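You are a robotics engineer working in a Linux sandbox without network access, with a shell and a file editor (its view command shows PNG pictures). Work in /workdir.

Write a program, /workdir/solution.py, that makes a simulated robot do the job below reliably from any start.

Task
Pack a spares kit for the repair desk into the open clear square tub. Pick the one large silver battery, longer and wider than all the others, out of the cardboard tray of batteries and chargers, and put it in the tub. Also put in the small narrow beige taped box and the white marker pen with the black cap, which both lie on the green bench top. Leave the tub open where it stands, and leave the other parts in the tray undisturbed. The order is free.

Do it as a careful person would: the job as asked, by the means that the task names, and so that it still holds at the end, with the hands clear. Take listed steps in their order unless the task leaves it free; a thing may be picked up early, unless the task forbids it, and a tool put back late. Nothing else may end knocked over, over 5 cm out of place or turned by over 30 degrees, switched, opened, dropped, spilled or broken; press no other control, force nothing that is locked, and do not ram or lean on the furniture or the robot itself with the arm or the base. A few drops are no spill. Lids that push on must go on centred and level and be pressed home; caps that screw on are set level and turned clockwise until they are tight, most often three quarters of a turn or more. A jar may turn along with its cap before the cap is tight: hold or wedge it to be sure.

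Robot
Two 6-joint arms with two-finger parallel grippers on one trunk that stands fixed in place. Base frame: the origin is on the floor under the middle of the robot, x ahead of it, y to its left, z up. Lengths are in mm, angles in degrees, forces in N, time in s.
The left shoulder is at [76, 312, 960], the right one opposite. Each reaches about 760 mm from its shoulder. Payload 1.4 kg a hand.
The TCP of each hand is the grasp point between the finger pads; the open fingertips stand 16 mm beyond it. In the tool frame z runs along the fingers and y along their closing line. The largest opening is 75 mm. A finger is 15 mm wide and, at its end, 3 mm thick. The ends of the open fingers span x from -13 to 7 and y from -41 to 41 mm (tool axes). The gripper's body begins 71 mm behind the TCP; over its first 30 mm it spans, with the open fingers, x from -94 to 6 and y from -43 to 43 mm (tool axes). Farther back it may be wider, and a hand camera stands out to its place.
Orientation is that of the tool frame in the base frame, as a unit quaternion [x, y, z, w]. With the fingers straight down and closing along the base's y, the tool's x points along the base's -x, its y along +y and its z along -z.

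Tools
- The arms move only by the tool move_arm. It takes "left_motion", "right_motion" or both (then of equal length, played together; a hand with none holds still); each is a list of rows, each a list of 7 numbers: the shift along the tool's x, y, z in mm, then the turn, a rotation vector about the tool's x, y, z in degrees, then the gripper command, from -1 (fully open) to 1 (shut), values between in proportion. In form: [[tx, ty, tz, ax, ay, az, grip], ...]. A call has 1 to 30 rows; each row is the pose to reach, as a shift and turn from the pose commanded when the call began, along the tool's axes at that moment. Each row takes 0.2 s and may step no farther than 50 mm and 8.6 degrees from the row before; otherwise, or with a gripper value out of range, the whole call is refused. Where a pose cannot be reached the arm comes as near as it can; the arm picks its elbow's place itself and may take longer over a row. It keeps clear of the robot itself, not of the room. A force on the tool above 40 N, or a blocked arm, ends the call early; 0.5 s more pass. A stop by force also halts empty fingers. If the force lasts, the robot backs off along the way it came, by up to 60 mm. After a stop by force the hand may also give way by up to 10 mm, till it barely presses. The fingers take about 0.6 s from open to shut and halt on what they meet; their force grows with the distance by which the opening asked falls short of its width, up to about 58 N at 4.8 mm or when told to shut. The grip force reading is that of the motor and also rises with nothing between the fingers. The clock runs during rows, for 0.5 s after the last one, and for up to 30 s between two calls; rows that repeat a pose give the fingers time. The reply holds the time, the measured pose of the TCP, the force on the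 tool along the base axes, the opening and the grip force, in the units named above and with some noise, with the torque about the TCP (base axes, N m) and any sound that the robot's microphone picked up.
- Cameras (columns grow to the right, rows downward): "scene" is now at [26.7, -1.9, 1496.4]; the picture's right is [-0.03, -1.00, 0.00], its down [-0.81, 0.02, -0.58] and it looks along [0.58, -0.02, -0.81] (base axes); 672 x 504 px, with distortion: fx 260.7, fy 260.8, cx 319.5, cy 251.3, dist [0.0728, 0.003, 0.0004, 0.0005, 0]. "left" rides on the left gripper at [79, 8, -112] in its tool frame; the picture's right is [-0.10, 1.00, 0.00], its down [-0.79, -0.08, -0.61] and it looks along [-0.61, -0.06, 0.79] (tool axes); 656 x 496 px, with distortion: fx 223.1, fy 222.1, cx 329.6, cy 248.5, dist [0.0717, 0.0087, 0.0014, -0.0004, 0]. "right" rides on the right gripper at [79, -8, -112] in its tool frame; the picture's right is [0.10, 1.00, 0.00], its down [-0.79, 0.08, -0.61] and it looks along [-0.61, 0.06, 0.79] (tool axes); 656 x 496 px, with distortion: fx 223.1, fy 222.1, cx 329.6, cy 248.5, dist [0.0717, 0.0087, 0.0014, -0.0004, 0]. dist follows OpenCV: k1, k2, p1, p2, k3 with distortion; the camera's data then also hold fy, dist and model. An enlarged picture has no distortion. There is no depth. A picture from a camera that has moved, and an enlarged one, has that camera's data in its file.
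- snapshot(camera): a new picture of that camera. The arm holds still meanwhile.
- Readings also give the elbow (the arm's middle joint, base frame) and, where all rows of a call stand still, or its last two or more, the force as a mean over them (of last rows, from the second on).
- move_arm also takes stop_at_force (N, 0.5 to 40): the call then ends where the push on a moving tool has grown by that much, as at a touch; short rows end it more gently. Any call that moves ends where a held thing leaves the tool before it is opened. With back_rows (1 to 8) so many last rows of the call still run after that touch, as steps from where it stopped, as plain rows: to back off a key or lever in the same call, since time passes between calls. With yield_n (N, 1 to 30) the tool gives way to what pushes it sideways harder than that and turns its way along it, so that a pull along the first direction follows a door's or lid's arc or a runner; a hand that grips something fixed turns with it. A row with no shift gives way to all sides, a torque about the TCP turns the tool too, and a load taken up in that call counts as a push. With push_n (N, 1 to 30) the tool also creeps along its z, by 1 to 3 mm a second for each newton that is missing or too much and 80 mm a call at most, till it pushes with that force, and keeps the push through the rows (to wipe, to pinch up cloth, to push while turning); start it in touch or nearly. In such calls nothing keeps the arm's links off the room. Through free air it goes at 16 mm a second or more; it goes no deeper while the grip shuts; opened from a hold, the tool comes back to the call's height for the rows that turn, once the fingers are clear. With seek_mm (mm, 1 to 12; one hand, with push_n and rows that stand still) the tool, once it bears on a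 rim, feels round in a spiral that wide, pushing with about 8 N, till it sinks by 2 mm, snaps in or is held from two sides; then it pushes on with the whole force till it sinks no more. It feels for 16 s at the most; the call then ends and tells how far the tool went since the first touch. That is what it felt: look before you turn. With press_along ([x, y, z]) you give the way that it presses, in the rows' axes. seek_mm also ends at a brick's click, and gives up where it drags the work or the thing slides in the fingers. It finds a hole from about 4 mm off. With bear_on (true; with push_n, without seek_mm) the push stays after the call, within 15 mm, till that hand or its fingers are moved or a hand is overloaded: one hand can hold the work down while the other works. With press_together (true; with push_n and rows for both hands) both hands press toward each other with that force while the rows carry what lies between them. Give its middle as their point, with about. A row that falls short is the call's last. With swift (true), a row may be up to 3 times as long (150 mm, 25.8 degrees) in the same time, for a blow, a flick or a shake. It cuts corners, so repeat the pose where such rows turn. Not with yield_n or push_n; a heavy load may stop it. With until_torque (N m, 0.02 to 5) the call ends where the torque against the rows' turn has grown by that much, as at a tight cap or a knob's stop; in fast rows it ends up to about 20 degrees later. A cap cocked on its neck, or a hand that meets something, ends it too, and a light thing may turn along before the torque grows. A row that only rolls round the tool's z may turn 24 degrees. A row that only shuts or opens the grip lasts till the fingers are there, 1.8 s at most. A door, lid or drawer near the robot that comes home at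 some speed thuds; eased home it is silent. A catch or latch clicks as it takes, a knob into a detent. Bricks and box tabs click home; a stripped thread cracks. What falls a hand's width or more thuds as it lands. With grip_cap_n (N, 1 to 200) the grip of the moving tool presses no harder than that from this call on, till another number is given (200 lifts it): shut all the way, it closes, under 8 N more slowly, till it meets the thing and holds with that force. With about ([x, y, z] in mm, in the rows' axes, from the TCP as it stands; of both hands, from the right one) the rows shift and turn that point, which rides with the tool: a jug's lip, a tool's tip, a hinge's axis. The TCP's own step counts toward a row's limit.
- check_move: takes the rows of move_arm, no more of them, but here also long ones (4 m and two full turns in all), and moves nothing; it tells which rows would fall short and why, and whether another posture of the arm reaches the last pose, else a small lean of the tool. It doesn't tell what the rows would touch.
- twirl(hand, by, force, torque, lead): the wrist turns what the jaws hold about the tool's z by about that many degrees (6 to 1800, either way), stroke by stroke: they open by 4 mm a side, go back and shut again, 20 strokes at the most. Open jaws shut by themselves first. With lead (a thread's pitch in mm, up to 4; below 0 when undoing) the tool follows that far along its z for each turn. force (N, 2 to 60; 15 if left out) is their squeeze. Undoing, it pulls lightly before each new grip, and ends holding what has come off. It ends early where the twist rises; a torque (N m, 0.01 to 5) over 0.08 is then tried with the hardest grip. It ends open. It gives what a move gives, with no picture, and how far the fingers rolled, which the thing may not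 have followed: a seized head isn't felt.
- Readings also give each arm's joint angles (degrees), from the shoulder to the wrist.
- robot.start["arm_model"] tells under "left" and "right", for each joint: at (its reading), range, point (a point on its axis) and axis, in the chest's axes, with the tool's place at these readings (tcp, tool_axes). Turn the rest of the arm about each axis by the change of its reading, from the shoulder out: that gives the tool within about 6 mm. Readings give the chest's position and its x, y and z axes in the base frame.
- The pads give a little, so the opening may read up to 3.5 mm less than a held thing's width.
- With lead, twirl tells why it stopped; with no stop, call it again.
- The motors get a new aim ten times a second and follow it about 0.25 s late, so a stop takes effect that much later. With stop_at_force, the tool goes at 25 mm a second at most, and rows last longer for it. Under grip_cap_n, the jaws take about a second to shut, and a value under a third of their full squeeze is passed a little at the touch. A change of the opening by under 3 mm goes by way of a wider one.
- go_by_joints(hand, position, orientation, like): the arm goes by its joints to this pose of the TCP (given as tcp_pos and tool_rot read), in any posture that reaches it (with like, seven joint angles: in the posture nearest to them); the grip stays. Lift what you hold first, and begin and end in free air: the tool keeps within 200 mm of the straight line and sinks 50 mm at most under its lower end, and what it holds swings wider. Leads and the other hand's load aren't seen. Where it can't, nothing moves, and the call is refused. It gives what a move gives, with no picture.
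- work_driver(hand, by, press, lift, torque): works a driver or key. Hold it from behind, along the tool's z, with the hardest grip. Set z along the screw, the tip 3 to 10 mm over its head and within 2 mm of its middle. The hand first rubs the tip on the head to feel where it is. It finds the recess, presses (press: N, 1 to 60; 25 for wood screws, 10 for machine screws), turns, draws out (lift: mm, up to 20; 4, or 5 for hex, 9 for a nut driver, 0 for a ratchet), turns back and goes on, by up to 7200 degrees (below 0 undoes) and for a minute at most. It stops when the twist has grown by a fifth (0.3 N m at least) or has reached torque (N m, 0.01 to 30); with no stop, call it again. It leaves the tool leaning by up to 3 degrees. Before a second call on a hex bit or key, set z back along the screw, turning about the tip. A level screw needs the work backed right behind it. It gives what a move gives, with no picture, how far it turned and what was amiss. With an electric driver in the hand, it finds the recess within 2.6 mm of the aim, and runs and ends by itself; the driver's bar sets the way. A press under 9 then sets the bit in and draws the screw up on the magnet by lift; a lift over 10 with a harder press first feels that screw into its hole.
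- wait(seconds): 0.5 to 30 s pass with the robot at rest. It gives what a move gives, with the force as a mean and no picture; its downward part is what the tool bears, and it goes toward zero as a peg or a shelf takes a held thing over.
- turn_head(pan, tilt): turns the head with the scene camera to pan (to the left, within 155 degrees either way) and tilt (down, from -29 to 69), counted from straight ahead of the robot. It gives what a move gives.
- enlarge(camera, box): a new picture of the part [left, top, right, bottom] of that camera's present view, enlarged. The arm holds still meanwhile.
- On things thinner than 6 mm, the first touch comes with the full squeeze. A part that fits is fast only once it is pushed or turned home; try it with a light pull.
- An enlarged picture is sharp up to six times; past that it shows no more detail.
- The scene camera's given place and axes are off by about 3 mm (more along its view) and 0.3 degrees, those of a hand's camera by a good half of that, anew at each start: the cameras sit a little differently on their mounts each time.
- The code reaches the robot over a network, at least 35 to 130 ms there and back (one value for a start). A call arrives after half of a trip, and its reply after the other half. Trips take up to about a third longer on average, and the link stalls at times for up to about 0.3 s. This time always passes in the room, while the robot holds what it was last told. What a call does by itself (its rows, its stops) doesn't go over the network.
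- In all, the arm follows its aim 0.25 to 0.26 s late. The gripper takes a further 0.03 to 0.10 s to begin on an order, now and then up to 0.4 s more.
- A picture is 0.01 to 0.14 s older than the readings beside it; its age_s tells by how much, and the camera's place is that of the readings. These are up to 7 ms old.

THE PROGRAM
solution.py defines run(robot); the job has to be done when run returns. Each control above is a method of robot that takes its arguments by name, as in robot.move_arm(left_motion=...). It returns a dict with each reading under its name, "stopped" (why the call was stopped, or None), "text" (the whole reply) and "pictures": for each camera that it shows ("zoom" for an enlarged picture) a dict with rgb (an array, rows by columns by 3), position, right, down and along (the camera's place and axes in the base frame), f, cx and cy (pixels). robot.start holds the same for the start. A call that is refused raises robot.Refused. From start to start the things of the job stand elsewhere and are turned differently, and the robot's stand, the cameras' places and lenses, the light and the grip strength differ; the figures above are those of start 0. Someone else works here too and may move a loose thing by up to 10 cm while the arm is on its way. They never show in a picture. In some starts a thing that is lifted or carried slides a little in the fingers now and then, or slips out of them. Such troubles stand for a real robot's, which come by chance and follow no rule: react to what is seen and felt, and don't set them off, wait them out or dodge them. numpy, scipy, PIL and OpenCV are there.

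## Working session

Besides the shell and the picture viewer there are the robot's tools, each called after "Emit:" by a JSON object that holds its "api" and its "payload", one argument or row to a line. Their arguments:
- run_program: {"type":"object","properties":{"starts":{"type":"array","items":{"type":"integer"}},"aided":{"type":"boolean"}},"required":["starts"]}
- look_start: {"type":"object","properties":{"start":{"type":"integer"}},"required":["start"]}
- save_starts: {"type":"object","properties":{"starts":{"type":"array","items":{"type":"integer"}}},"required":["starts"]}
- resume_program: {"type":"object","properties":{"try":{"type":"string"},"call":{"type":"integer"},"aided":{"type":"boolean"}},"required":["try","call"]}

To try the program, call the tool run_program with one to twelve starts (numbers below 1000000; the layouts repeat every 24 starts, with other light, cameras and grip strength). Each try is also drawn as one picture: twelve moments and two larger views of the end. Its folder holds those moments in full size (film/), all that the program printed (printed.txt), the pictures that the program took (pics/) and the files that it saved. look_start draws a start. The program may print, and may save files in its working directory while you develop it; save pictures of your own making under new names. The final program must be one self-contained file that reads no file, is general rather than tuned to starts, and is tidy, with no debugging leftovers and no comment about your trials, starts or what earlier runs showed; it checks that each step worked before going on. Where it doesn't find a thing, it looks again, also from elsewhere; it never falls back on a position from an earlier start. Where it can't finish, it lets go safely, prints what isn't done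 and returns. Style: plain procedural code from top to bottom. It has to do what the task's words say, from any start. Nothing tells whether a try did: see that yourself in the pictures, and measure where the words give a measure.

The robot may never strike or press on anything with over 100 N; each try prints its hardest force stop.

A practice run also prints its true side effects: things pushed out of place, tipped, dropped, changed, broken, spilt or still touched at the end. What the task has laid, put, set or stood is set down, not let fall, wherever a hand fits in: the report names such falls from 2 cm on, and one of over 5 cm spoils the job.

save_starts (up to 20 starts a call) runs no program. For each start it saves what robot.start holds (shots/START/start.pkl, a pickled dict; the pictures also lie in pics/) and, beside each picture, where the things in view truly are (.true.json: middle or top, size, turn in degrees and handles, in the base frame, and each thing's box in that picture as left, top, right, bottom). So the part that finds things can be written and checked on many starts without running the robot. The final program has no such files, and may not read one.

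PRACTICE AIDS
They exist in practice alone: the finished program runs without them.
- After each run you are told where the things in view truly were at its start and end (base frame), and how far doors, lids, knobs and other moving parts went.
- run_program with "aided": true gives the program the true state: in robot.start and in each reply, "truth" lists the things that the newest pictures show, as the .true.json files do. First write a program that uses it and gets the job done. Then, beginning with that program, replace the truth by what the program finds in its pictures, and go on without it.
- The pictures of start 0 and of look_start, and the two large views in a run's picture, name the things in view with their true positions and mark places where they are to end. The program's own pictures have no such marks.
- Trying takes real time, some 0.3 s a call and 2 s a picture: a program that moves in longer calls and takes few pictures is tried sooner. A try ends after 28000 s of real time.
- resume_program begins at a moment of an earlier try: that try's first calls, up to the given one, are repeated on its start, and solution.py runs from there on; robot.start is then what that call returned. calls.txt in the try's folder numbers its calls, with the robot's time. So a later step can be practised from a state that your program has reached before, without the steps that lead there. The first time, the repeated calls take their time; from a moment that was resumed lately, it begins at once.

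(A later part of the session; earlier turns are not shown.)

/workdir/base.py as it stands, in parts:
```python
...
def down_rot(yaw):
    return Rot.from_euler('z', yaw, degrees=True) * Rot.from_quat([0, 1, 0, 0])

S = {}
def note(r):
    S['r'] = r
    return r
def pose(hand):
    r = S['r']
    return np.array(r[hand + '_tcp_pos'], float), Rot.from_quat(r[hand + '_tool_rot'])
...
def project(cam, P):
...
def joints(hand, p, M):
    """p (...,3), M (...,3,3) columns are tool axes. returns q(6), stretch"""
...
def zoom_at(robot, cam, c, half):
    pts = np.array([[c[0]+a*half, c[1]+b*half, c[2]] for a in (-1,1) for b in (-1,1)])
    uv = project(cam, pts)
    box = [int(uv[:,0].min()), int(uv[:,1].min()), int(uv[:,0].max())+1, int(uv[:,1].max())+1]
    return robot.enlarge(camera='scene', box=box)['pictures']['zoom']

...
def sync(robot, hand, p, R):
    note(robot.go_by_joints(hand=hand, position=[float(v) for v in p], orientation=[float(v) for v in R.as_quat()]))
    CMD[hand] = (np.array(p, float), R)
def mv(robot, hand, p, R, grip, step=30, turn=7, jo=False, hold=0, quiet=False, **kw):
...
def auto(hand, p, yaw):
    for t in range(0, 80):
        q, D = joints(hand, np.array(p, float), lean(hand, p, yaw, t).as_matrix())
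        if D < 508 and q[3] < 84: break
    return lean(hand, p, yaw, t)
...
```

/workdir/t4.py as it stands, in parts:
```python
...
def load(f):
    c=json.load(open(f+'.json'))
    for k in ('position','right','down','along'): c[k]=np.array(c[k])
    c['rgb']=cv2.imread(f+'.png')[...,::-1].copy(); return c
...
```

View /workdir/v/a.png

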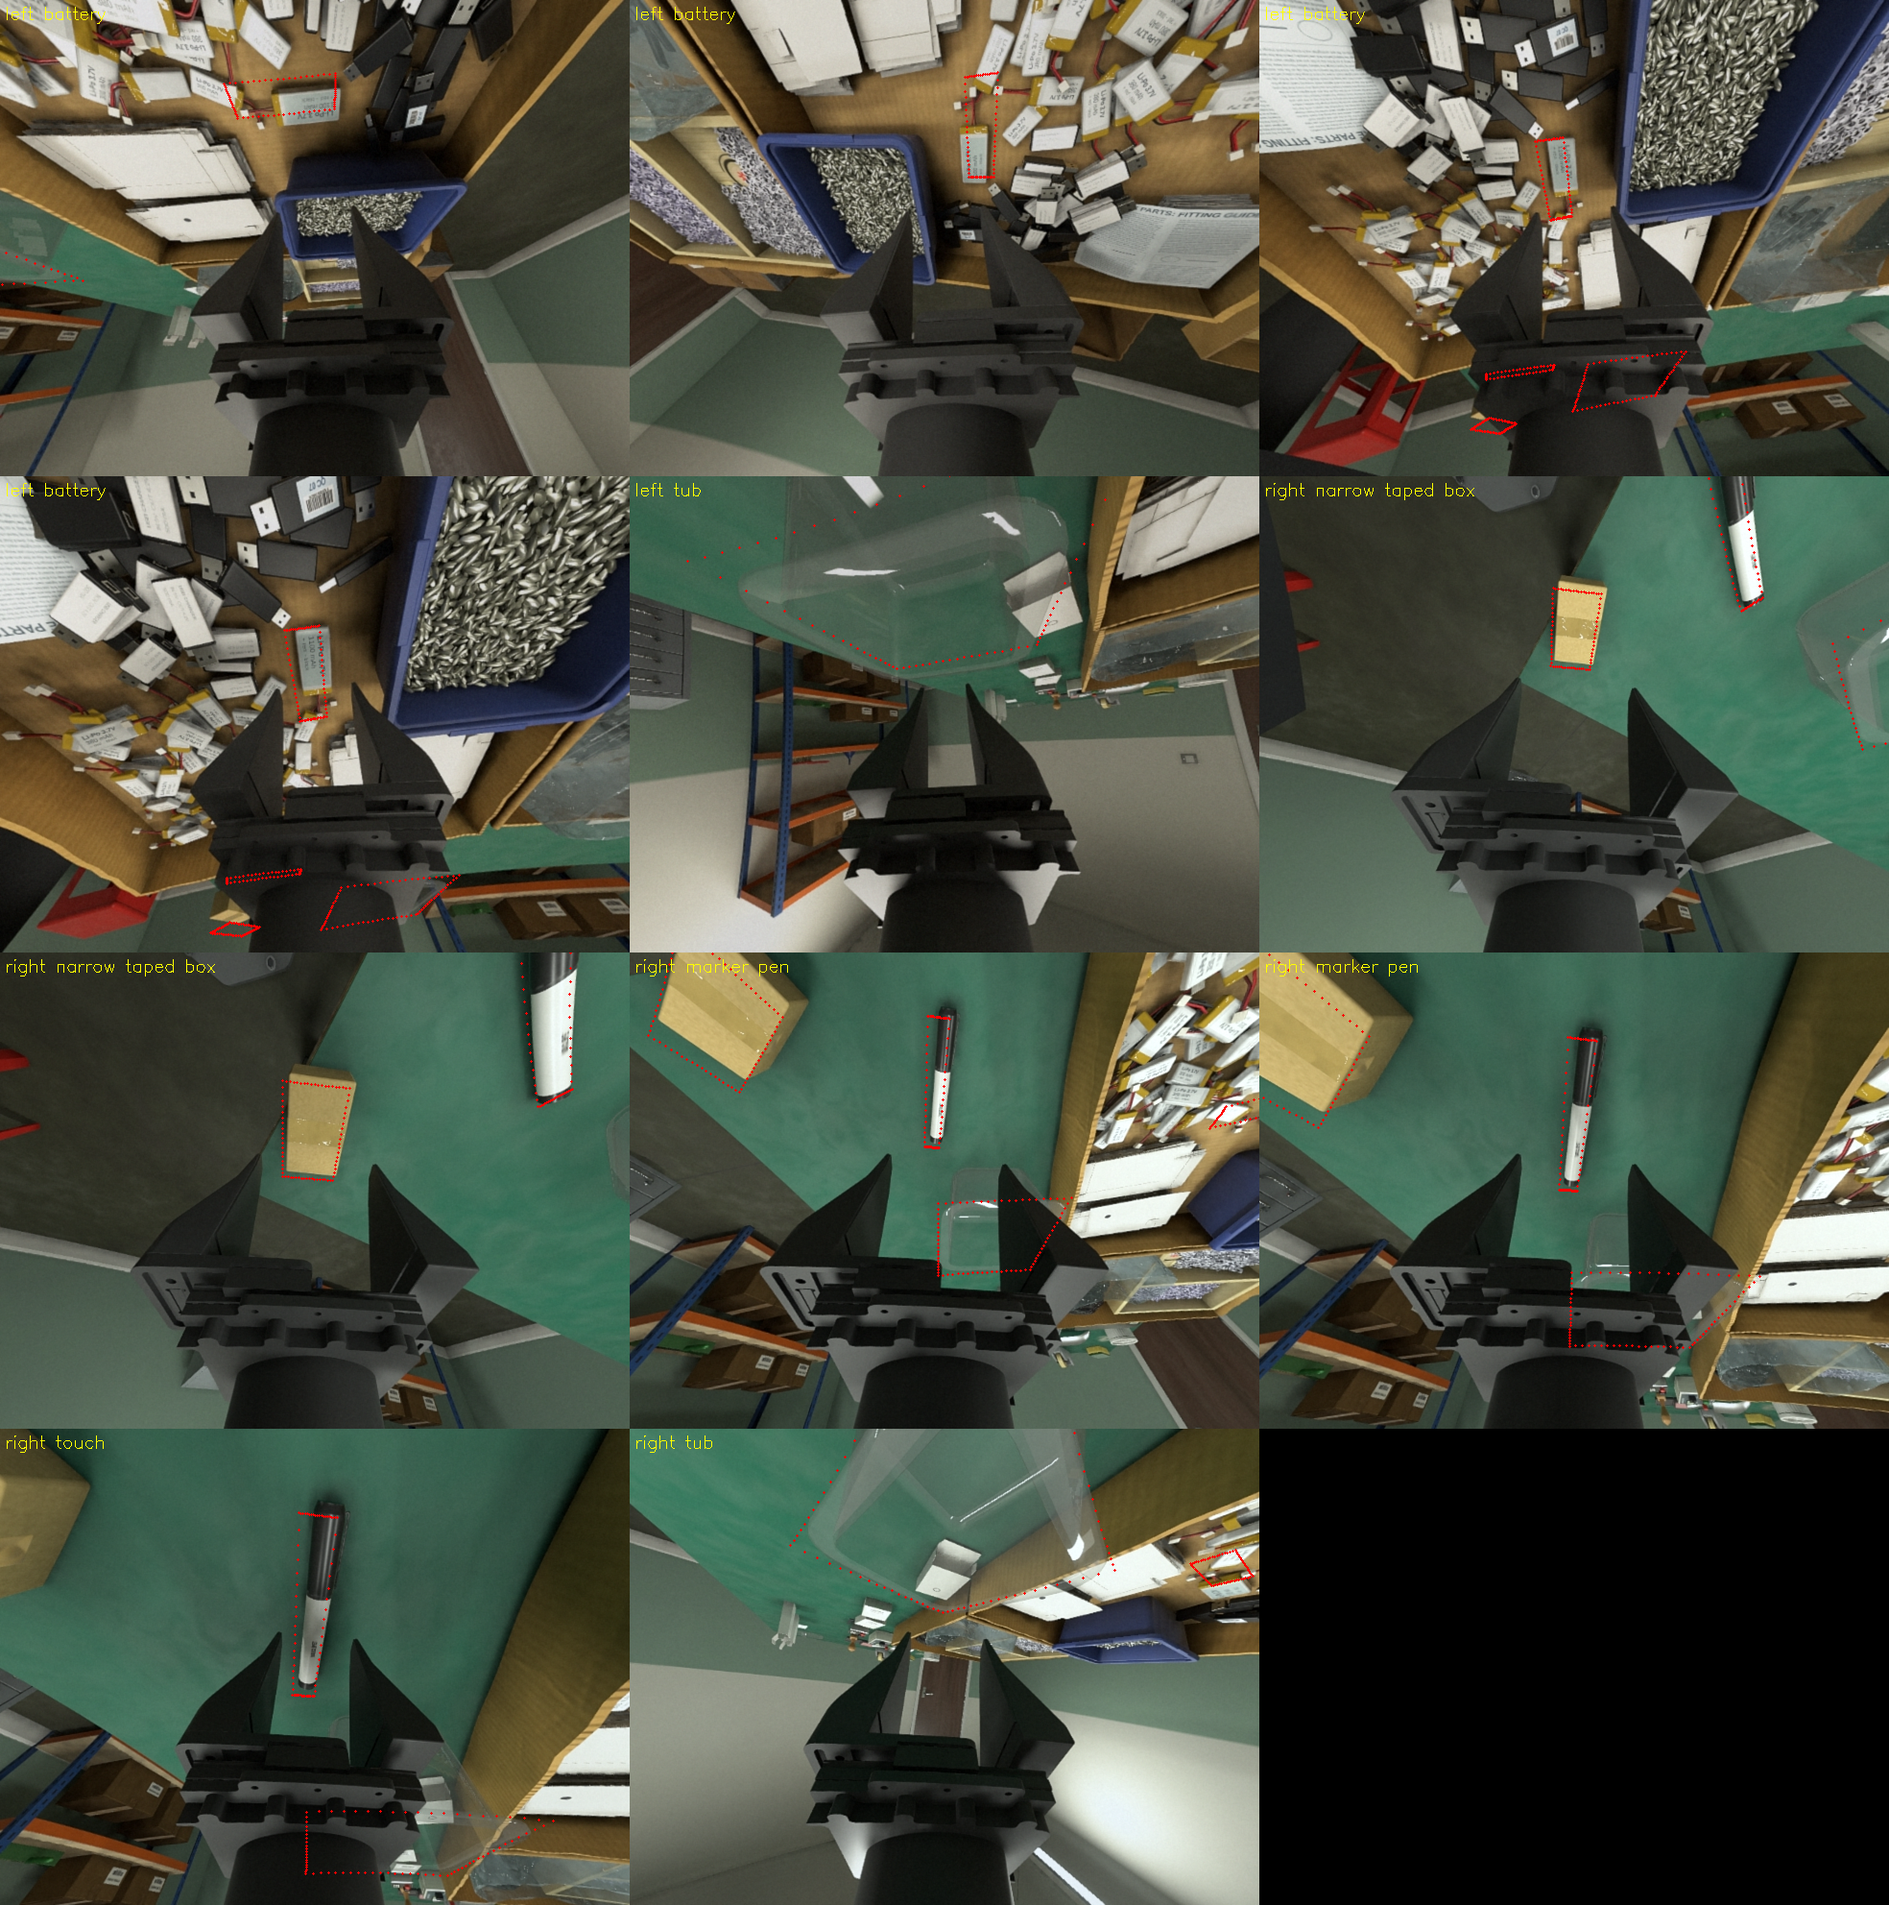

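```bash
cd /workdir; cat > t6.py <<'E'
from base import *
import sys
from scipy.optimize import least_squares
def ortho(cam,x0,x1,y0,y1,z,s):
    X,Y=np.meshgrid(np.arange(x0,x1,s),np.arange(y0,y1,s),indexing='ij')
    P=np.c_[X.ravel(),Y.ravel(),np.full(X.size,z)]
    uv=project(cam,P); uv[(P-cam['position'])@cam['along']<20]=-10
    uv=np.clip(uv,-10,2000).reshape(*X.shape,2).astype(np.float32)
    return cv2.remap(cam['rgb'],uv,None,cv2.INTER_LINEAR),uv
def moved(cam,p0,x):
    c=dict(cam); Q=Rot.from_rotvec(x[3:],degrees=True)
    c['position']=p0+x[:3]+Q.apply(cam['position']-p0)
    for k in('right','down','along'): c[k]=Q.apply(cam[k])
    return c
sift=cv2.SIFT_create(contrastThreshold=0.02)
def feats(cam):
    im,uv=ortho(cam,300,850,80,620,738,0.8)
    k,d=sift.detectAndCompute(cv2.cvtColor(im,cv2.COLOR_RGB2GRAY),None)
    P=np.array([[300+q.pt[1]*.8,80+q.pt[0]*.8,738] for q in k])
    return P,d
def solve(ref,Pr,dr,h):
    Ph,dh=feats(h['cam'])
    if dh is None or len(dh)<5: return None
    dist=np.linalg.norm(Ph[:,None]-Pr[None],axis=2)
    m=cv2.BFMatcher().knnMatch(dh,dr,2,(dist<60).astype(np.uint8))
    m=[a[0] for a in m if len(a)==2 and a[0].distance<0.75*a[1].distance]
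    if len(m)<10: return None
    A=Pr[[a.trainIdx for a in m]]; uv=project(h['cam'],Ph[[a.queryIdx for a in m]])
    ray=A-ref['position']; ray/=ray[:,2:]
    def res(x,full=False):
        c=moved(h['cam'],h['p'],x)
        u0=project(c,A); g=(project(c,A+ray)-u0); e=uv-u0
        t=(g*e).sum(1)/((g*g).sum(1)+1/15**2)
        r=np.c_[uv-project(c,A+ray*t[:,None]),t/15]
        if full: return r
        return np.r_[r.ravel(),x[:3]/5,x[3:]/5]
    r=least_squares(res,np.zeros(6),loss='soft_l1'); r=least_squares(res,r.x,loss='cauchy')
    e=res(r.x,True)
    return r.x,len(m),(np.linalg.norm(e[:,:2],axis=1)<1.5).sum(),np.sqrt(np.diag(np.linalg.inv(r.jac.T@r.jac)))
for f in sys.argv[1:]:
    D=pickle.load(open(f,'rb')); ref=D['zoom'][0]; Pr,dr=feats(ref); print(f)
    for h in D['hand']:
        o=solve(ref,Pr,dr,h)
        if o is None: continue
        R=Rot.from_quat(h['q']); x=o[0]
        print(h['hand'][0],h['tag'][:4],'world',x,'tool',R.inv().apply(x[:3]),R.inv().apply(x[3:]),o[1],o[2],o[3],np.round(joints(h['hand'],h['p'],R.as_matrix())[0]).astype(int))
E
time python3 t6.py runs/004_start*/data.pkl
```

```text
runs/004_start1/data.pkl
l batt world [ 4.9 -1.4 -2.4  0.5 -0.4  3.5] tool [-4.1 -1.6  3.5] [-1.4 -0.1 -3.3] 148 94 [0.8 0.8 0.7 0.2 0.2 0.2] [-13  62  35  69  90 -13]
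l batt world [ 13.4   2.8 -11.2   0.8   0.3   2.8] tool [ -2.9 -11.7  13. ] [-0.4 -1.1 -2.7] 314 226 [1.1 0.6 0.9 0.1 0.1 0.1] [-18  62  36  74  90  69]
l batt world [ 5.3  2.8 -3.1  0.  -0.6  3. ] tool [2.9 5.  3.3] [-0.6  0.2 -3. ] 123 54 [1.8 1.9 1.4 0.6 0.2 0.1] [  -9   61   37   79   90 -100]
l batt world [15.9  3.7  1.8  1.9  4.2  2.3] tool [ 4.1 15.8 -1.6] [ 4.2  1.8 -2.3] 89 23 [2.2 2.  1.8 0.7 0.5 0.1] [  -9   66   42   71   90 -100]
l tub world [20.7  0.  -4.9 -4.4  0.4  7.3] tool [-11.9   9.2  15. ] [-1.  -1.4 -8.3] 19 10 [6.9 2.3 8.7 1.4 1.  1.3] [24 62 36 45 90 -3]
r narr world [55.4  0.2  0.2  0.1  5.6  3.2] tool [-53.8  -8.9   9.7] [-1.5  5.6 -2.7] 25 3 [7.  4.9 4.9 0.7 1.  0.9] [22 57 38 74 89 13]
r narr world [-0.5  0.   0.3  3.5  9.9 -2.9] tool [ 0.4  0.1 -0.3] [-4.6  9.1  3.7] 12 1 [4.8 4.9 5.  1.2 1.4 0.8] [22 67 36 71 90 13]
r mark world [ 29.6 -80.  -40.2  16.4   8.7   1.6] tool [-67.3 -52.4  40. ] [-9.4 16.  -1.6] 38 6 [2.9 3.5 4.1 0.5 0.6 0.5] [33 58 40 82 90 65]
r mark world [ 29.1  -1.3 -92.   13.2  -3.4  -3.8] tool [-24.7  12.1  92.5] [-13.   4.   4.] 10 2 [5.  5.4 9.2 2.4 1.1 0.7] [34 58 56 65 90 65]
r tub world [  3.4 -29.3  26.7  -0.7   5.7   3.6] tool [-12.2 -26.3 -27.3] [-3.8  5.5 -1. ] 29 8 [7.4 8.1 5.7 1.4 0.6 1.1] [31 64 35 36 90  4]
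runs/004_start2/data.pkl
l batt world [  0.8   7.7 -12.   -1.6   2.1   1.7] tool [ 4.5  7.1 11.6] [ 0.7  2.2 -2.1] 114 58 [1.2 0.8 1.2 0.1 0.3 0.1] [-7 61 38 56 90 -7]
l batt world [  5.3   5.  -11.   -1.4   2.5   1.6] tool [-4.6 -1.8 12.3] [-2.6  1.  -1.8] 183 129 [1.1 0.7 0.7 0.3 0.3 0.1] [-12  63  34  66  89  76]
l batt world [ 26.  -21.6 -11.6  12.7  15.2   2. ] tool [-21.5  23.5  16.4] [15.5 12.5  1.2] 90 26 [2.4 0.7 1.9 0.4 0.8 0.1] [ -3  63  37  68  91 -94]
l batt world [-1.3  1.1 21.3  8.1  5.5  4.7] tool [  1.6   2.  -21.2] [ 5.8  8.5 -3.3] 78 15 [1.4 0.8 1.4 0.3 0.2 0.2] [ -3  70  36  65  91 -94]
r mark world [ 19.8 -19.   -0.9  -0.    3.7   3.1] tool [-25.1 -10.9   1.7] [ 1.1  3.7 -2.8] 68 46 [3.3 4.1 4.  0.8 0.8 0.6] [28 58 37 78 90 49]
r mark world [  -0.6 -197.   118.7    2.3   12.7   14.3] tool [ -68.6 -182.7 -121.7] [  2.1  13.  -14.1] 19 8 [ 5.   8.  12.2  1.2  1.1  0.9] [28 68 37 74 90 49]
r tub world [-31.9  -0.1  -2.5  -0.6  -4.2  -1.6] tool [ 20.8  14.1 -19.8] [ 2.9 -3.5 -0.6] 15 5 [7.2 4.5 6.3 1.  1.4 1. ] [26 63 38 31 90 -1]
real	0m8.964s
user	0m9.136s
sys	0m1.417s
```

```bash
cd /workdir; for s in 1 2; do head -11 runs/004_start$s/printed.txt; done; python3 - <<'E'
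import pickle
D=pickle.load(open('runs/004_start2/data.pkl','rb'))
T=dict(D['truth'])
for h in D['hand']:
    for t in h['truth']: T[t['name']]=t
for n,t in T.items(): print(n,t['centre'],t.get('size'),t.get('yaw'),t.get('foot_top_z'))
E
```

```text
l [570. 423. 871.] err [-0.6  0.4  4.3] [-0.  -0.2 -0.4] dq [-0.1 -0.6  0.2  0.2 -0.1 -0.3] F [-13.1, -3.3, -1.6]  
l [570. 423. 871.] err [-0.9 -0.4 -4.3] [ 0.2  0.2 -0.6] dq [ 0.1 -0.3  1.5 -1.   0.3 -0.5] F [6.7, 2.4, 0.7]  
l [570. 423. 871.] err [-0.7 -0.3 -1.7] [-0.4  0.2  0.6] dq [-0.   0.4 -0.4  0.3 -0.3  0.6] F [5.6, 0.7, 1.2]  
l [570. 423. 801.] err [ 0.4 -0.4  6.4] [ 0.1 -0.6  0.5] dq [ 0.  -1.2  0.9 -0.3 -0.1  0.5] F [6.6, 2.0, 0.2]  
l [570. 423. 901.] err [ -2.  -1. -10.] [-0.4  1.   0.1] dq [-0.   0.5  1.2 -0.6 -0.1  0.2] F [10.7, 2.0, -0.1]  
l [619.  50. 880.] err [-1.2  2.   4.6] [ 0.1  0.  -0.3] dq [-0.1 -0.8  0.4  0.4 -0.2 -0.4] F [4.1, -0.5, 2.6]  
l [ 210.  550. 1000.] err [2.2 1.2 0.1] [-0.1  0.3 -0.1] dq [ 0.3  0.7 -0.8  0.3  0.1  0.3] F [-1.1, -1.6, -1.2]  
r [ 516. -103.  900.] err [-1.4 -1.7  1.5] [ 0.4 -0.2  0.1] dq [-0.2 -1.6  2.9 -1.5 -0.4 -0.4] F [7.9, 2.7, 1.9]  
r [ 516. -103.  820.] err [2.4 0.7 5.7] [ 0.5 -0.4 -0. ] dq [-0.1  0.3 -1.9  1.1 -0.3 -0.1] F [-12.2, -5.4, -0.5]  
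r [ 516. -103.  900.] err [ 0.5 -0.2 -5.3] [-0.   0.2 -0. ] dq [-0.   0.4  0.5 -0.6 -0.1 -0.1] F [-2.6, -2.0, -0.4]  
r [434.  -3. 889.] err [ 2.  -1.5 -5.6] [0.1 0.1 0.2] dq [-0.2  0.4  0.5 -0.9 -0.1 -0.5] F [7.9, 5.2, 0.7]  
l [620. 372. 871.] err [1.5 0.4 4.5] [-0.2 -0.6 -0.2] dq [-0.1 -0.3 -0.4  0.1 -0.3 -0.2] F [-13.7, -1.4, -1.9]  
l [620. 372. 871.] err [ 0.8 -0.9  4.4] [ 0.4 -0.5 -0.6] dq [ 0.1 -0.5 -0.1 -0.1  0.1 -0.6] F [-11.1, -2.6, -2.1]  
l [620. 372. 871.] err [-1.6  1.2 -5.5] [-0.3  0.5  0.7] dq [-0.1  0.3  0.5 -0.3 -0.2  0.5] F [6.9, 0.9, 0.4]  
l [620. 372. 801.] err [-1.   0.8  6. ] [ 0.  -0.3  0.3] dq [-0.  -1.3  1.3 -0.2 -0.   0.1] F [-11.6, -0.5, -0.2]  
l [620. 372. 901.] err [-1.   0.5 -7.3] [-0.1  0.8  0.1] dq [-0.1  1.  -0.4  0.3 -0.1  0.1] F [8.4, 0.7, 0.0]  
l [655.   2. 880.] err [0.5 2.1 4.5] [ 0.1 -0.5 -0.2] dq [-0.1 -0.8  0.8 -0.3 -0.  -0.5] F [-4.8, 2.6, 0.1]  
l [ 210.  550. 1000.] err [ 1.4  2.5 -2.1] [0.2 0.2 0.1] dq [ 0.1  0.6 -0.3 -0.4  0.2  0.2] F [3.0, 4.1, 2.1]  
r [ 380. -182.  900.] err [ 0.7 -0.3  3.8] [ 0.2 -0.5  0.1] dq [-0.1 -0.5 -0.2  0.1 -0.1 -0.2] F [-1.3, -1.0, 1.3]  
r [ 380. -182.  820.] err [2.8 0.7 4.3] [ 0.2 -0.5  0.1] dq [-0.1 -0.4 -0.5  0.4 -0.1 -0.2] F [-0.4, -0.7, 1.9]  
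r [ 380. -182.  900.] err [-1.7 -1.1 -5.3] [-0.   0.8  0.1] dq [-0.1  0.8  0.3 -0.2 -0.1 -0.2] F [0.8, 0.2, -3.0]  
r [477. -35. 889.] err [ 1.7 -2.4  3.9] [ 0.4 -0.6 -0.7] dq [-0.4 -1.2  1.4 -0.9  0.   0.3] F [1.0, 0.7, -1.1]  
large battery [620.0, 355.0, 731.0] [94.0, 29.0, 9.0] -92.0 [724.0, 738.0]
clear kit tub [676.0, -8.0, 770.0] [176.0, 162.0, 100.0] -16.0 [720.0, 820.0]
narrow taped box [380.0, -182.0, 740.0] [85.0, 50.0, 40.0] 116.0 [720.0, 760.0]
marker pen [477.0, -35.0, 729.0] [135.0, 20.0, 18.0] 160.0 [720.0, 738.0]
kit leaflet [407.0, 478.0, 753.0] None None None
folded leaflet [408.0, 469.0, 728.0] [54.0, 88.0, 2.0] 178.0 [727.0, 728.0]
fitting guide [437.0, 468.0, 756.0] None None None
usb charger [491.0, 429.0, 758.0] [52.0, 19.0, 10.0] -150.0 [750.0, 766.0]
small battery [536.0, 174.0, 742.0] [70.0, 23.0, 8.0] 139.0 [737.0, 747.0]
battery tray [590.0, 326.0, 755.0] [475.0, 438.0, 71.0] 180.0 [720.0, 791.0]
dot-marked carton bottom plain-side flap [729.0, 153.0, 756.0] None None None
ring-marked carton tongue [778.0, 57.0, 722.0] None None None
dot-marked carton bottom tongue [770.0, 135.0, 755.0] None None None
ring-marked carton seam-side flap [802.0, 29.0, 729.0] None None None
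ring-marked carton lid [793.0, 60.0, 721.0] None None None
ring-marked carton plain-side flap [793.0, 91.0, 729.0] None None None
dot-marked carton bottom lid [769.0, 151.0, 755.0] None None None
carton blank [669.0, 201.0, 746.0] [84.0, 164.0, 2.0] 179.0 [745.0, 747.0]
dot-marked carton bottom seam-side flap [791.0, 156.0, 757.0] None None None
```

```bash
cd /workdir; cat > p1.py <<'E'
from base import *
import json,time,sys
def truth(s):
    th={}
    for c in ['scene','left','right']:
        for t in json.load(open(f'shots/{s}/pics/000_{c}.true.json'))['things']: th[t['name']]=t
    return th
def line(pts,step=7):
    pts=np.array(pts,float)
    return np.vstack([np.linspace(a,b,max(1,int(np.ceil(np.linalg.norm(b-a)/step))),endpoint=False) for a,b in zip(pts,pts[1:])]+[pts[-1:]])
def hand_points(hand,w):
    h=w/2; out=[]
    for s in (-1,1):
        out.append(line([[6,h+25,-70],[6,h+25,-53],[6,h+3,16],[-7,h+3,16],[-93,h+25,-54],[-93,h+25,-70]])*[1,s,1])
        out.append(line([[6,h+25,-53],[-93,h+25,-54]],12)*[1,s,1])
        out.append(line([[6,0,-71],[6,43,-71],[-94,43,-71],[-94,0,-71]],12)*[1,s,1])
        out.append(line([[6,0,-86],[6,43,-86]],12)*[1,s,1])
    c=8 if hand=='left' else -8
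    out.append(line([[-15,0,-90],[-15,0,-118],[74,c,-117]],10))
    out.append([[x,c+s*12,z] for s in (-1,1) for x,z in((73,-119),(90,-104),(105,-121),(88,-136))])
    return np.vstack(out)
def rr(x,y,a,b,r):
    qx,qy=np.abs(x)-a+r,np.abs(y)-b+r
    return np.hypot(np.maximum(qx,0),np.maximum(qy,0))+np.minimum(np.maximum(qx,qy),0)-r
def tub_sd(P,tub):
    c,s=np.cos(np.radians(tub[2])),np.sin(np.radians(tub[2]))
    dx,dy=P[...,0]-tub[0],P[...,1]-tub[1]; z=P[...,2]-820
    d=rr(c*dx+s*dy,c*dy-s*dx,73,66,25)
    u=np.maximum(-(d-0.1*np.minimum(z,0)),d-15)
    return np.hypot(np.maximum(u,0),np.maximum(z,0))+np.minimum(np.maximum(u,z),0)
def cem(f,x0,sig,n=250,it=30,seed=0):
    rng=np.random.default_rng(seed); m=np.array(x0,float); C=np.diag(np.array(sig,float)**2); best=(1e9,m)
    for i in range(it):
        X=m+rng.standard_normal((n,len(m)))@np.linalg.cholesky(C+1e-6*np.eye(len(m))).T; X[0]=best[1]
        c=f(X); o=np.argsort(c); best=(c[o[0]],X[o[0]]); E=X[o[:n//7]]
        C=0.3*C+0.7*(E-m).T@(E-m)/len(E); m=E.mean(0)
    return best
if __name__=='__main__':
  for s in (0,4,9,12,15,10,1,14,8,3,2,16,17):
    T=truth(s); t=T['clear kit tub']; tub=(*t['centre'][:2],t['yaw'])
    print(s,tub)
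    for hand,w in (('left',37),('right',26),('right',58)):
      H=hand_points(hand,w); az=np.degrees(np.arctan2(tub[1]-(300 if hand=='left' else -300),tub[0]-60))
      for m in (5,):
        def f(X,v=False):
            M=(Rot.from_euler('ZYX',X[:,3:6]*[1,-1,1],degrees=True)*down_rot(0)).as_matrix(); p=X[:,:3]
            q,D=joints(hand,p,M); P=H@M.transpose(0,2,1)+p[:,None]
            cl=tub_sd(P,tub).min(1)
            ins=np.hypot(p[:,0]-tub[0],p[:,1]-tub[1])
            if v: print('   ',hand,w,m,'z',p[0,2].round(),'rel',p[0,:2]-tub[:2],'ypr',X[0,3:],'q',q[0].round(),cl.round(1))
            return np.maximum(p[:,2],740)+5*np.maximum(m-cl,0)+5*np.maximum(D-510,0)+5*np.maximum(np.abs(q[:,5])-112,0)+5*np.maximum(ins-50,0)+0.02*np.abs(X[:,4:]).sum(1)
        b=min((cem(f,[tub[0],tub[1],790,az+d,35,0],[15,15,15,25,10,8],it=25,n=150) for d in(-30,30)),key=lambda b:b[0]); f(b[1][None],True)
E
time python3 p1.py
```

```text
0 (553.0, -5.0, 85.0)
    left 37 5 z 740.0 rel [-30.7  19.8] ypr [-8.5 13.9 -0. ] q [32. 79. 32. 57. 95. 22.] [5.]
    right 26 5 z 740.0 rel [-35.6 -15.7] ypr [ 0.2 12.1  0.1] q [31. 79. 32. 59. 96. 30.] [5.1]
    right 58 5 z 740.0 rel [-31.4  -5.8] ypr [-0.9 14.6  0. ] q [32. 79. 32. 57. 98. 32.] [5.]
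4 (560.0, -24.0, 6.0)
    left 37 5 z 740.0 rel [-27.    8.5] ypr [-1.  21.3 -0. ] q [ 35.  79.  32.  52. 102.  32.] [5.]
    right 26 5 z 733.0 rel [-44.4 -14.2] ypr [9.  9.3 0. ] q [29. 79. 32. 60. 93. 20.] [5.]
    right 58 5 z 739.0 rel [-41.1  -5.9] ypr [ 8.5 11.1  0. ] q [30. 79. 32. 59. 94. 21.] [5.]
9 (560.0, 34.0, -172.0)
    left 37 5 z 733.0 rel [-47.4   3.2] ypr [4.7 8.6 0. ] q [29. 79. 32. 62. 95. 33.] [5.]
    right 26 5 z 737.0 rel [-25.7 -13.8] ypr [12.8 21.1  0. ] q [35. 79. 32. 49. 98. 21.] [5.1]
    right 58 5 z 740.0 rel [-27.3  -4.9] ypr [10.2 22.4  0. ] q [36. 79. 32. 49. 99. 24.] [5.]
12 (600.0, 5.0, 180.0)
    left 37 5 z 736.0 rel [-18.2   9.7] ypr [-6.1 27.1  0. ] q [ 30.  80.  32.  43. 101.  22.] [5.]
    right 26 5 z 737.0 rel [-14.2  -9.4] ypr [ 8.  29.1  0. ] q [ 31.  80.  32.  41. 101.  20.] [5.]
    right 58 5 z 738.0 rel [-15.5  -1.5] ypr [ 2.7 30.9  0. ] q [ 32.  80.  32.  41. 105.  26.] [5.]
15 (612.0, -20.0, -167.0)
    left 37 5 z 740.0 rel [-8.  -4.4] ypr [ 11.6  34.8 -10.7] q [ 32.  81.  32.  33. 105.  36.] [5.1]
    right 26 5 z 739.0 rel [-19.3 -12.1] ypr [15.6 26.5  0. ] q [27. 80. 32. 43. 95. 11.] [5.2]
    right 58 5 z 732.0 rel [-21.   -5.2] ypr [13.6 27.   0. ] q [28. 81. 32. 41. 97. 13.] [5.]
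10 (633.0, -7.0, 173.0)
    left 37 5 z 740.0 rel [-8.1 -2.9] ypr [-4.2 38.6 -5.6] q [ 30.  82.  32.  29. 101.  20.] [5.]
    right 26 5 z 740.0 rel [-8.3  2.5] ypr [-7.8 35.8  9.5] q [ 29.  81.  32.  32. 102.  30.] [5.1]
    right 58 5 z 740.0 rel [-4.3  3.4] ypr [-9.4 41.1  4.7] q [ 31.  82.  32.  30. 111.  32.] [5.1]
1 (639.0, 40.0, -176.0)
    left 37 5 z 739.0 rel [-8.8  7.9] ypr [-2.4 34.7 -0. ] q [ 26.  81.  32.  35. 103.  20.] [5.]
    right 26 5 z 746.0 rel [-5.3 15.1] ypr [-9.3 39.8 24.2] q [31. 83. 32. 20. 94. 30.] [5.]
    right 58 5 z 747.0 rel [-3.3 15.5] ypr [-8.4 41.9 21.8] q [32. 83. 32. 19. 96. 29.] [5.]
14 (647.0, 43.0, -165.0)
    left 37 5 z 739.0 rel [-7.5 -3.5] ypr [13.7 35.5 -9.7] q [ 26.  81.  32.  33. 103.  32.] [5.]
    right 26 5 z 752.0 rel [-0.7  8.5] ypr [ 3.9 46.4 17.9] q [30. 83. 32. 16. 92. 18.] [5.]
    right 58 5 z 752.0 rel [-0.7  8.7] ypr [ 4.1 46.5 17.4] q [30. 83. 32. 16. 92. 18.] [5.]
8 (654.0, -54.0, 96.0)
    left 37 5 z 761.0 rel [10.8 -5.9] ypr [ 25.   45.1 -34.4] q [ 31.  84.  32.  10. 100.  36.] [5.]
    right 26 5 z 740.0 rel [  0.2 -11.7] ypr [ 7.2 37.7  0. ] q [ 23.  81.  32.  30. 100.  13.] [5.2]
    right 58 5 z 739.0 rel [-0.3 -8.8] ypr [ 6.4 38.   0. ] q [ 24.  82.  32.  30. 100.  14.] [5.1]
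3 (660.0, 4.0, -3.0)
    left 37 5 z 745.0 rel [ -5.3 -14.5] ypr [  9.2  39.8 -22. ] q [26. 83. 32. 21. 92. 27.] [5.]
    right 26 5 z 747.0 rel [-3.9 17.9] ypr [-17.8  38.8  26.8] q [27. 83. 32. 19. 95. 34.] [5.]
    right 58 5 z 749.0 rel [-0.8 17.4] ypr [-17.1  42.   24.1] q [28. 83. 32. 18. 99. 32.] [5.]
2 (675.0, -8.0, -16.0)
    left 37 5 z 757.0 rel [ 2.8 -8.2] ypr [ -6.1  51.1 -13.9] q [27. 84. 32. 12. 92. 13.] [5.]
    right 26 5 z 754.0 rel [ 24.7 -10.9] ypr [ 93.3  31.5 -41.6] q [ 25.  84.  32.  14.  83. -53.] [5.]
    right 58 5 z 761.0 rel [ 5.6 17. ] ypr [-29.5  44.2  29.9] q [ 28.  83.  32.  15. 104.  38.] [5.1]
16 (672.0, -14.0, -21.0)
    left 37 5 z 757.0 rel [ 4.5 -4. ] ypr [-17.4  52.4  -5.1] q [28. 84. 32. 12. 93.  6.] [5.]
    right 26 5 z 750.0 rel [18.8 -9.1] ypr [ 87.8  33.7 -36.3] q [ 25.  84.  32.  17.  82. -49.] [5.]
    right 58 5 z 754.0 rel [20.7 -1.5] ypr [ 87.2  40.9 -33.7] q [ 23.  84.  32.  15.  76. -44.] [5.]
17 (686.0, -16.0, -102.0)
    left 37 5 z 765.0 rel [18.7 -4.4] ypr [  6.4  59.2 -22.7] q [27. 86. 32.  1. 97. 16.] [5.]
    right 26 5 z 757.0 rel [ 8.6 14.5] ypr [-35.1  39.   38.6] q [24. 84. 32. 11. 96. 42.] [5.]
    right 58 5 z 762.0 rel [14.8  9.6] ypr [-31.4  47.6  32.7] q [ 26.  84.  32.  10. 103.  36.] [5.1]
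real	0m4.892s
user	0m3.763s
sys	0m1.015s
```

```bash
cd /workdir; cat base.py > solution.py; cat >> solution.py <<'E'
def run(robot):
    note(robot.start)
    out={'zoom':[], 'hand':[]}
    sync(robot,'right',[230,-500,1000],down_rot(-40))
    sync(robot,'left',[210,550,1000],down_rot(40))
    r=note(robot.turn_head(pan=8,tilt=57))
    r=robot.snapshot(camera='scene')
    cam=r['pictures']['scene']; out['scene']=cam
    T={t['name']:t for t in r['truth']}; out['truth']=T
    for c,h in (([550,370,730],290),([560,-90,730],300),(T['large battery']['centre'],130)):
        out['zoom'].append(zoom_at(robot,cam,c,h))
    def snap(hand,tag):
        r=robot.snapshot(camera=hand)
        out['hand'].append(dict(tag=tag,hand=hand,cam=r['pictures'][hand],truth=r['truth'],p=pose(hand)[0],q=pose(hand)[1].as_quat(),w=S['r'][hand+'_gripper_width']))
    b=np.array(T['large battery']['centre'])+[0,17,0]
    for h,yaw in ((140,88),(55,88)):
        p=b+[0,0,h]
        mv(robot,'left',p,auto('left',p,yaw),-0.3,jo=True,quiet=True); snap('left','large battery')
    p=b+[0,0,170]; mv(robot,'left',p,auto('left',p,88),-0.3,jo=True,quiet=True)
    p=np.array(T['clear kit tub']['centre'])+[-20,10,100]
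    mv(robot,'left',p,auto('left',p,-7),0.25,jo=True,quiet=True); snap('left','clear kit tub')
    mv(robot,'left',[210,550,1000],down_rot(40),-1,jo=True,quiet=True)
    for n in ('narrow taped box','marker pen'):
        b=np.array(T[n]['centre']); az=np.degrees(np.arctan2(b[1]+300,b[0]-60)); yaw=(T[n]['yaw']-az+90)%180-90+az
        for h in (140,80):
            p=b+[0,0,h]; mv(robot,'right',p,auto('right',p,yaw),-1,jo=True,quiet=True); snap('right',n)
        p=b+[0,0,160]; mv(robot,'right',p,auto('right',p,yaw),-1,jo=True,quiet=True)
    p=np.array(T['clear kit tub']['centre'])+[-20,-10,110]
    mv(robot,'right',p,auto('right',p,7),-0.3,jo=True,quiet=True); snap('right','clear kit tub')
    mv(robot,'right',[230,-500,1000],down_rot(-40),-1,jo=True,quiet=True)
    pickle.dump(out,open('data.pkl','wb'))
E
```

```text
(no output)
```

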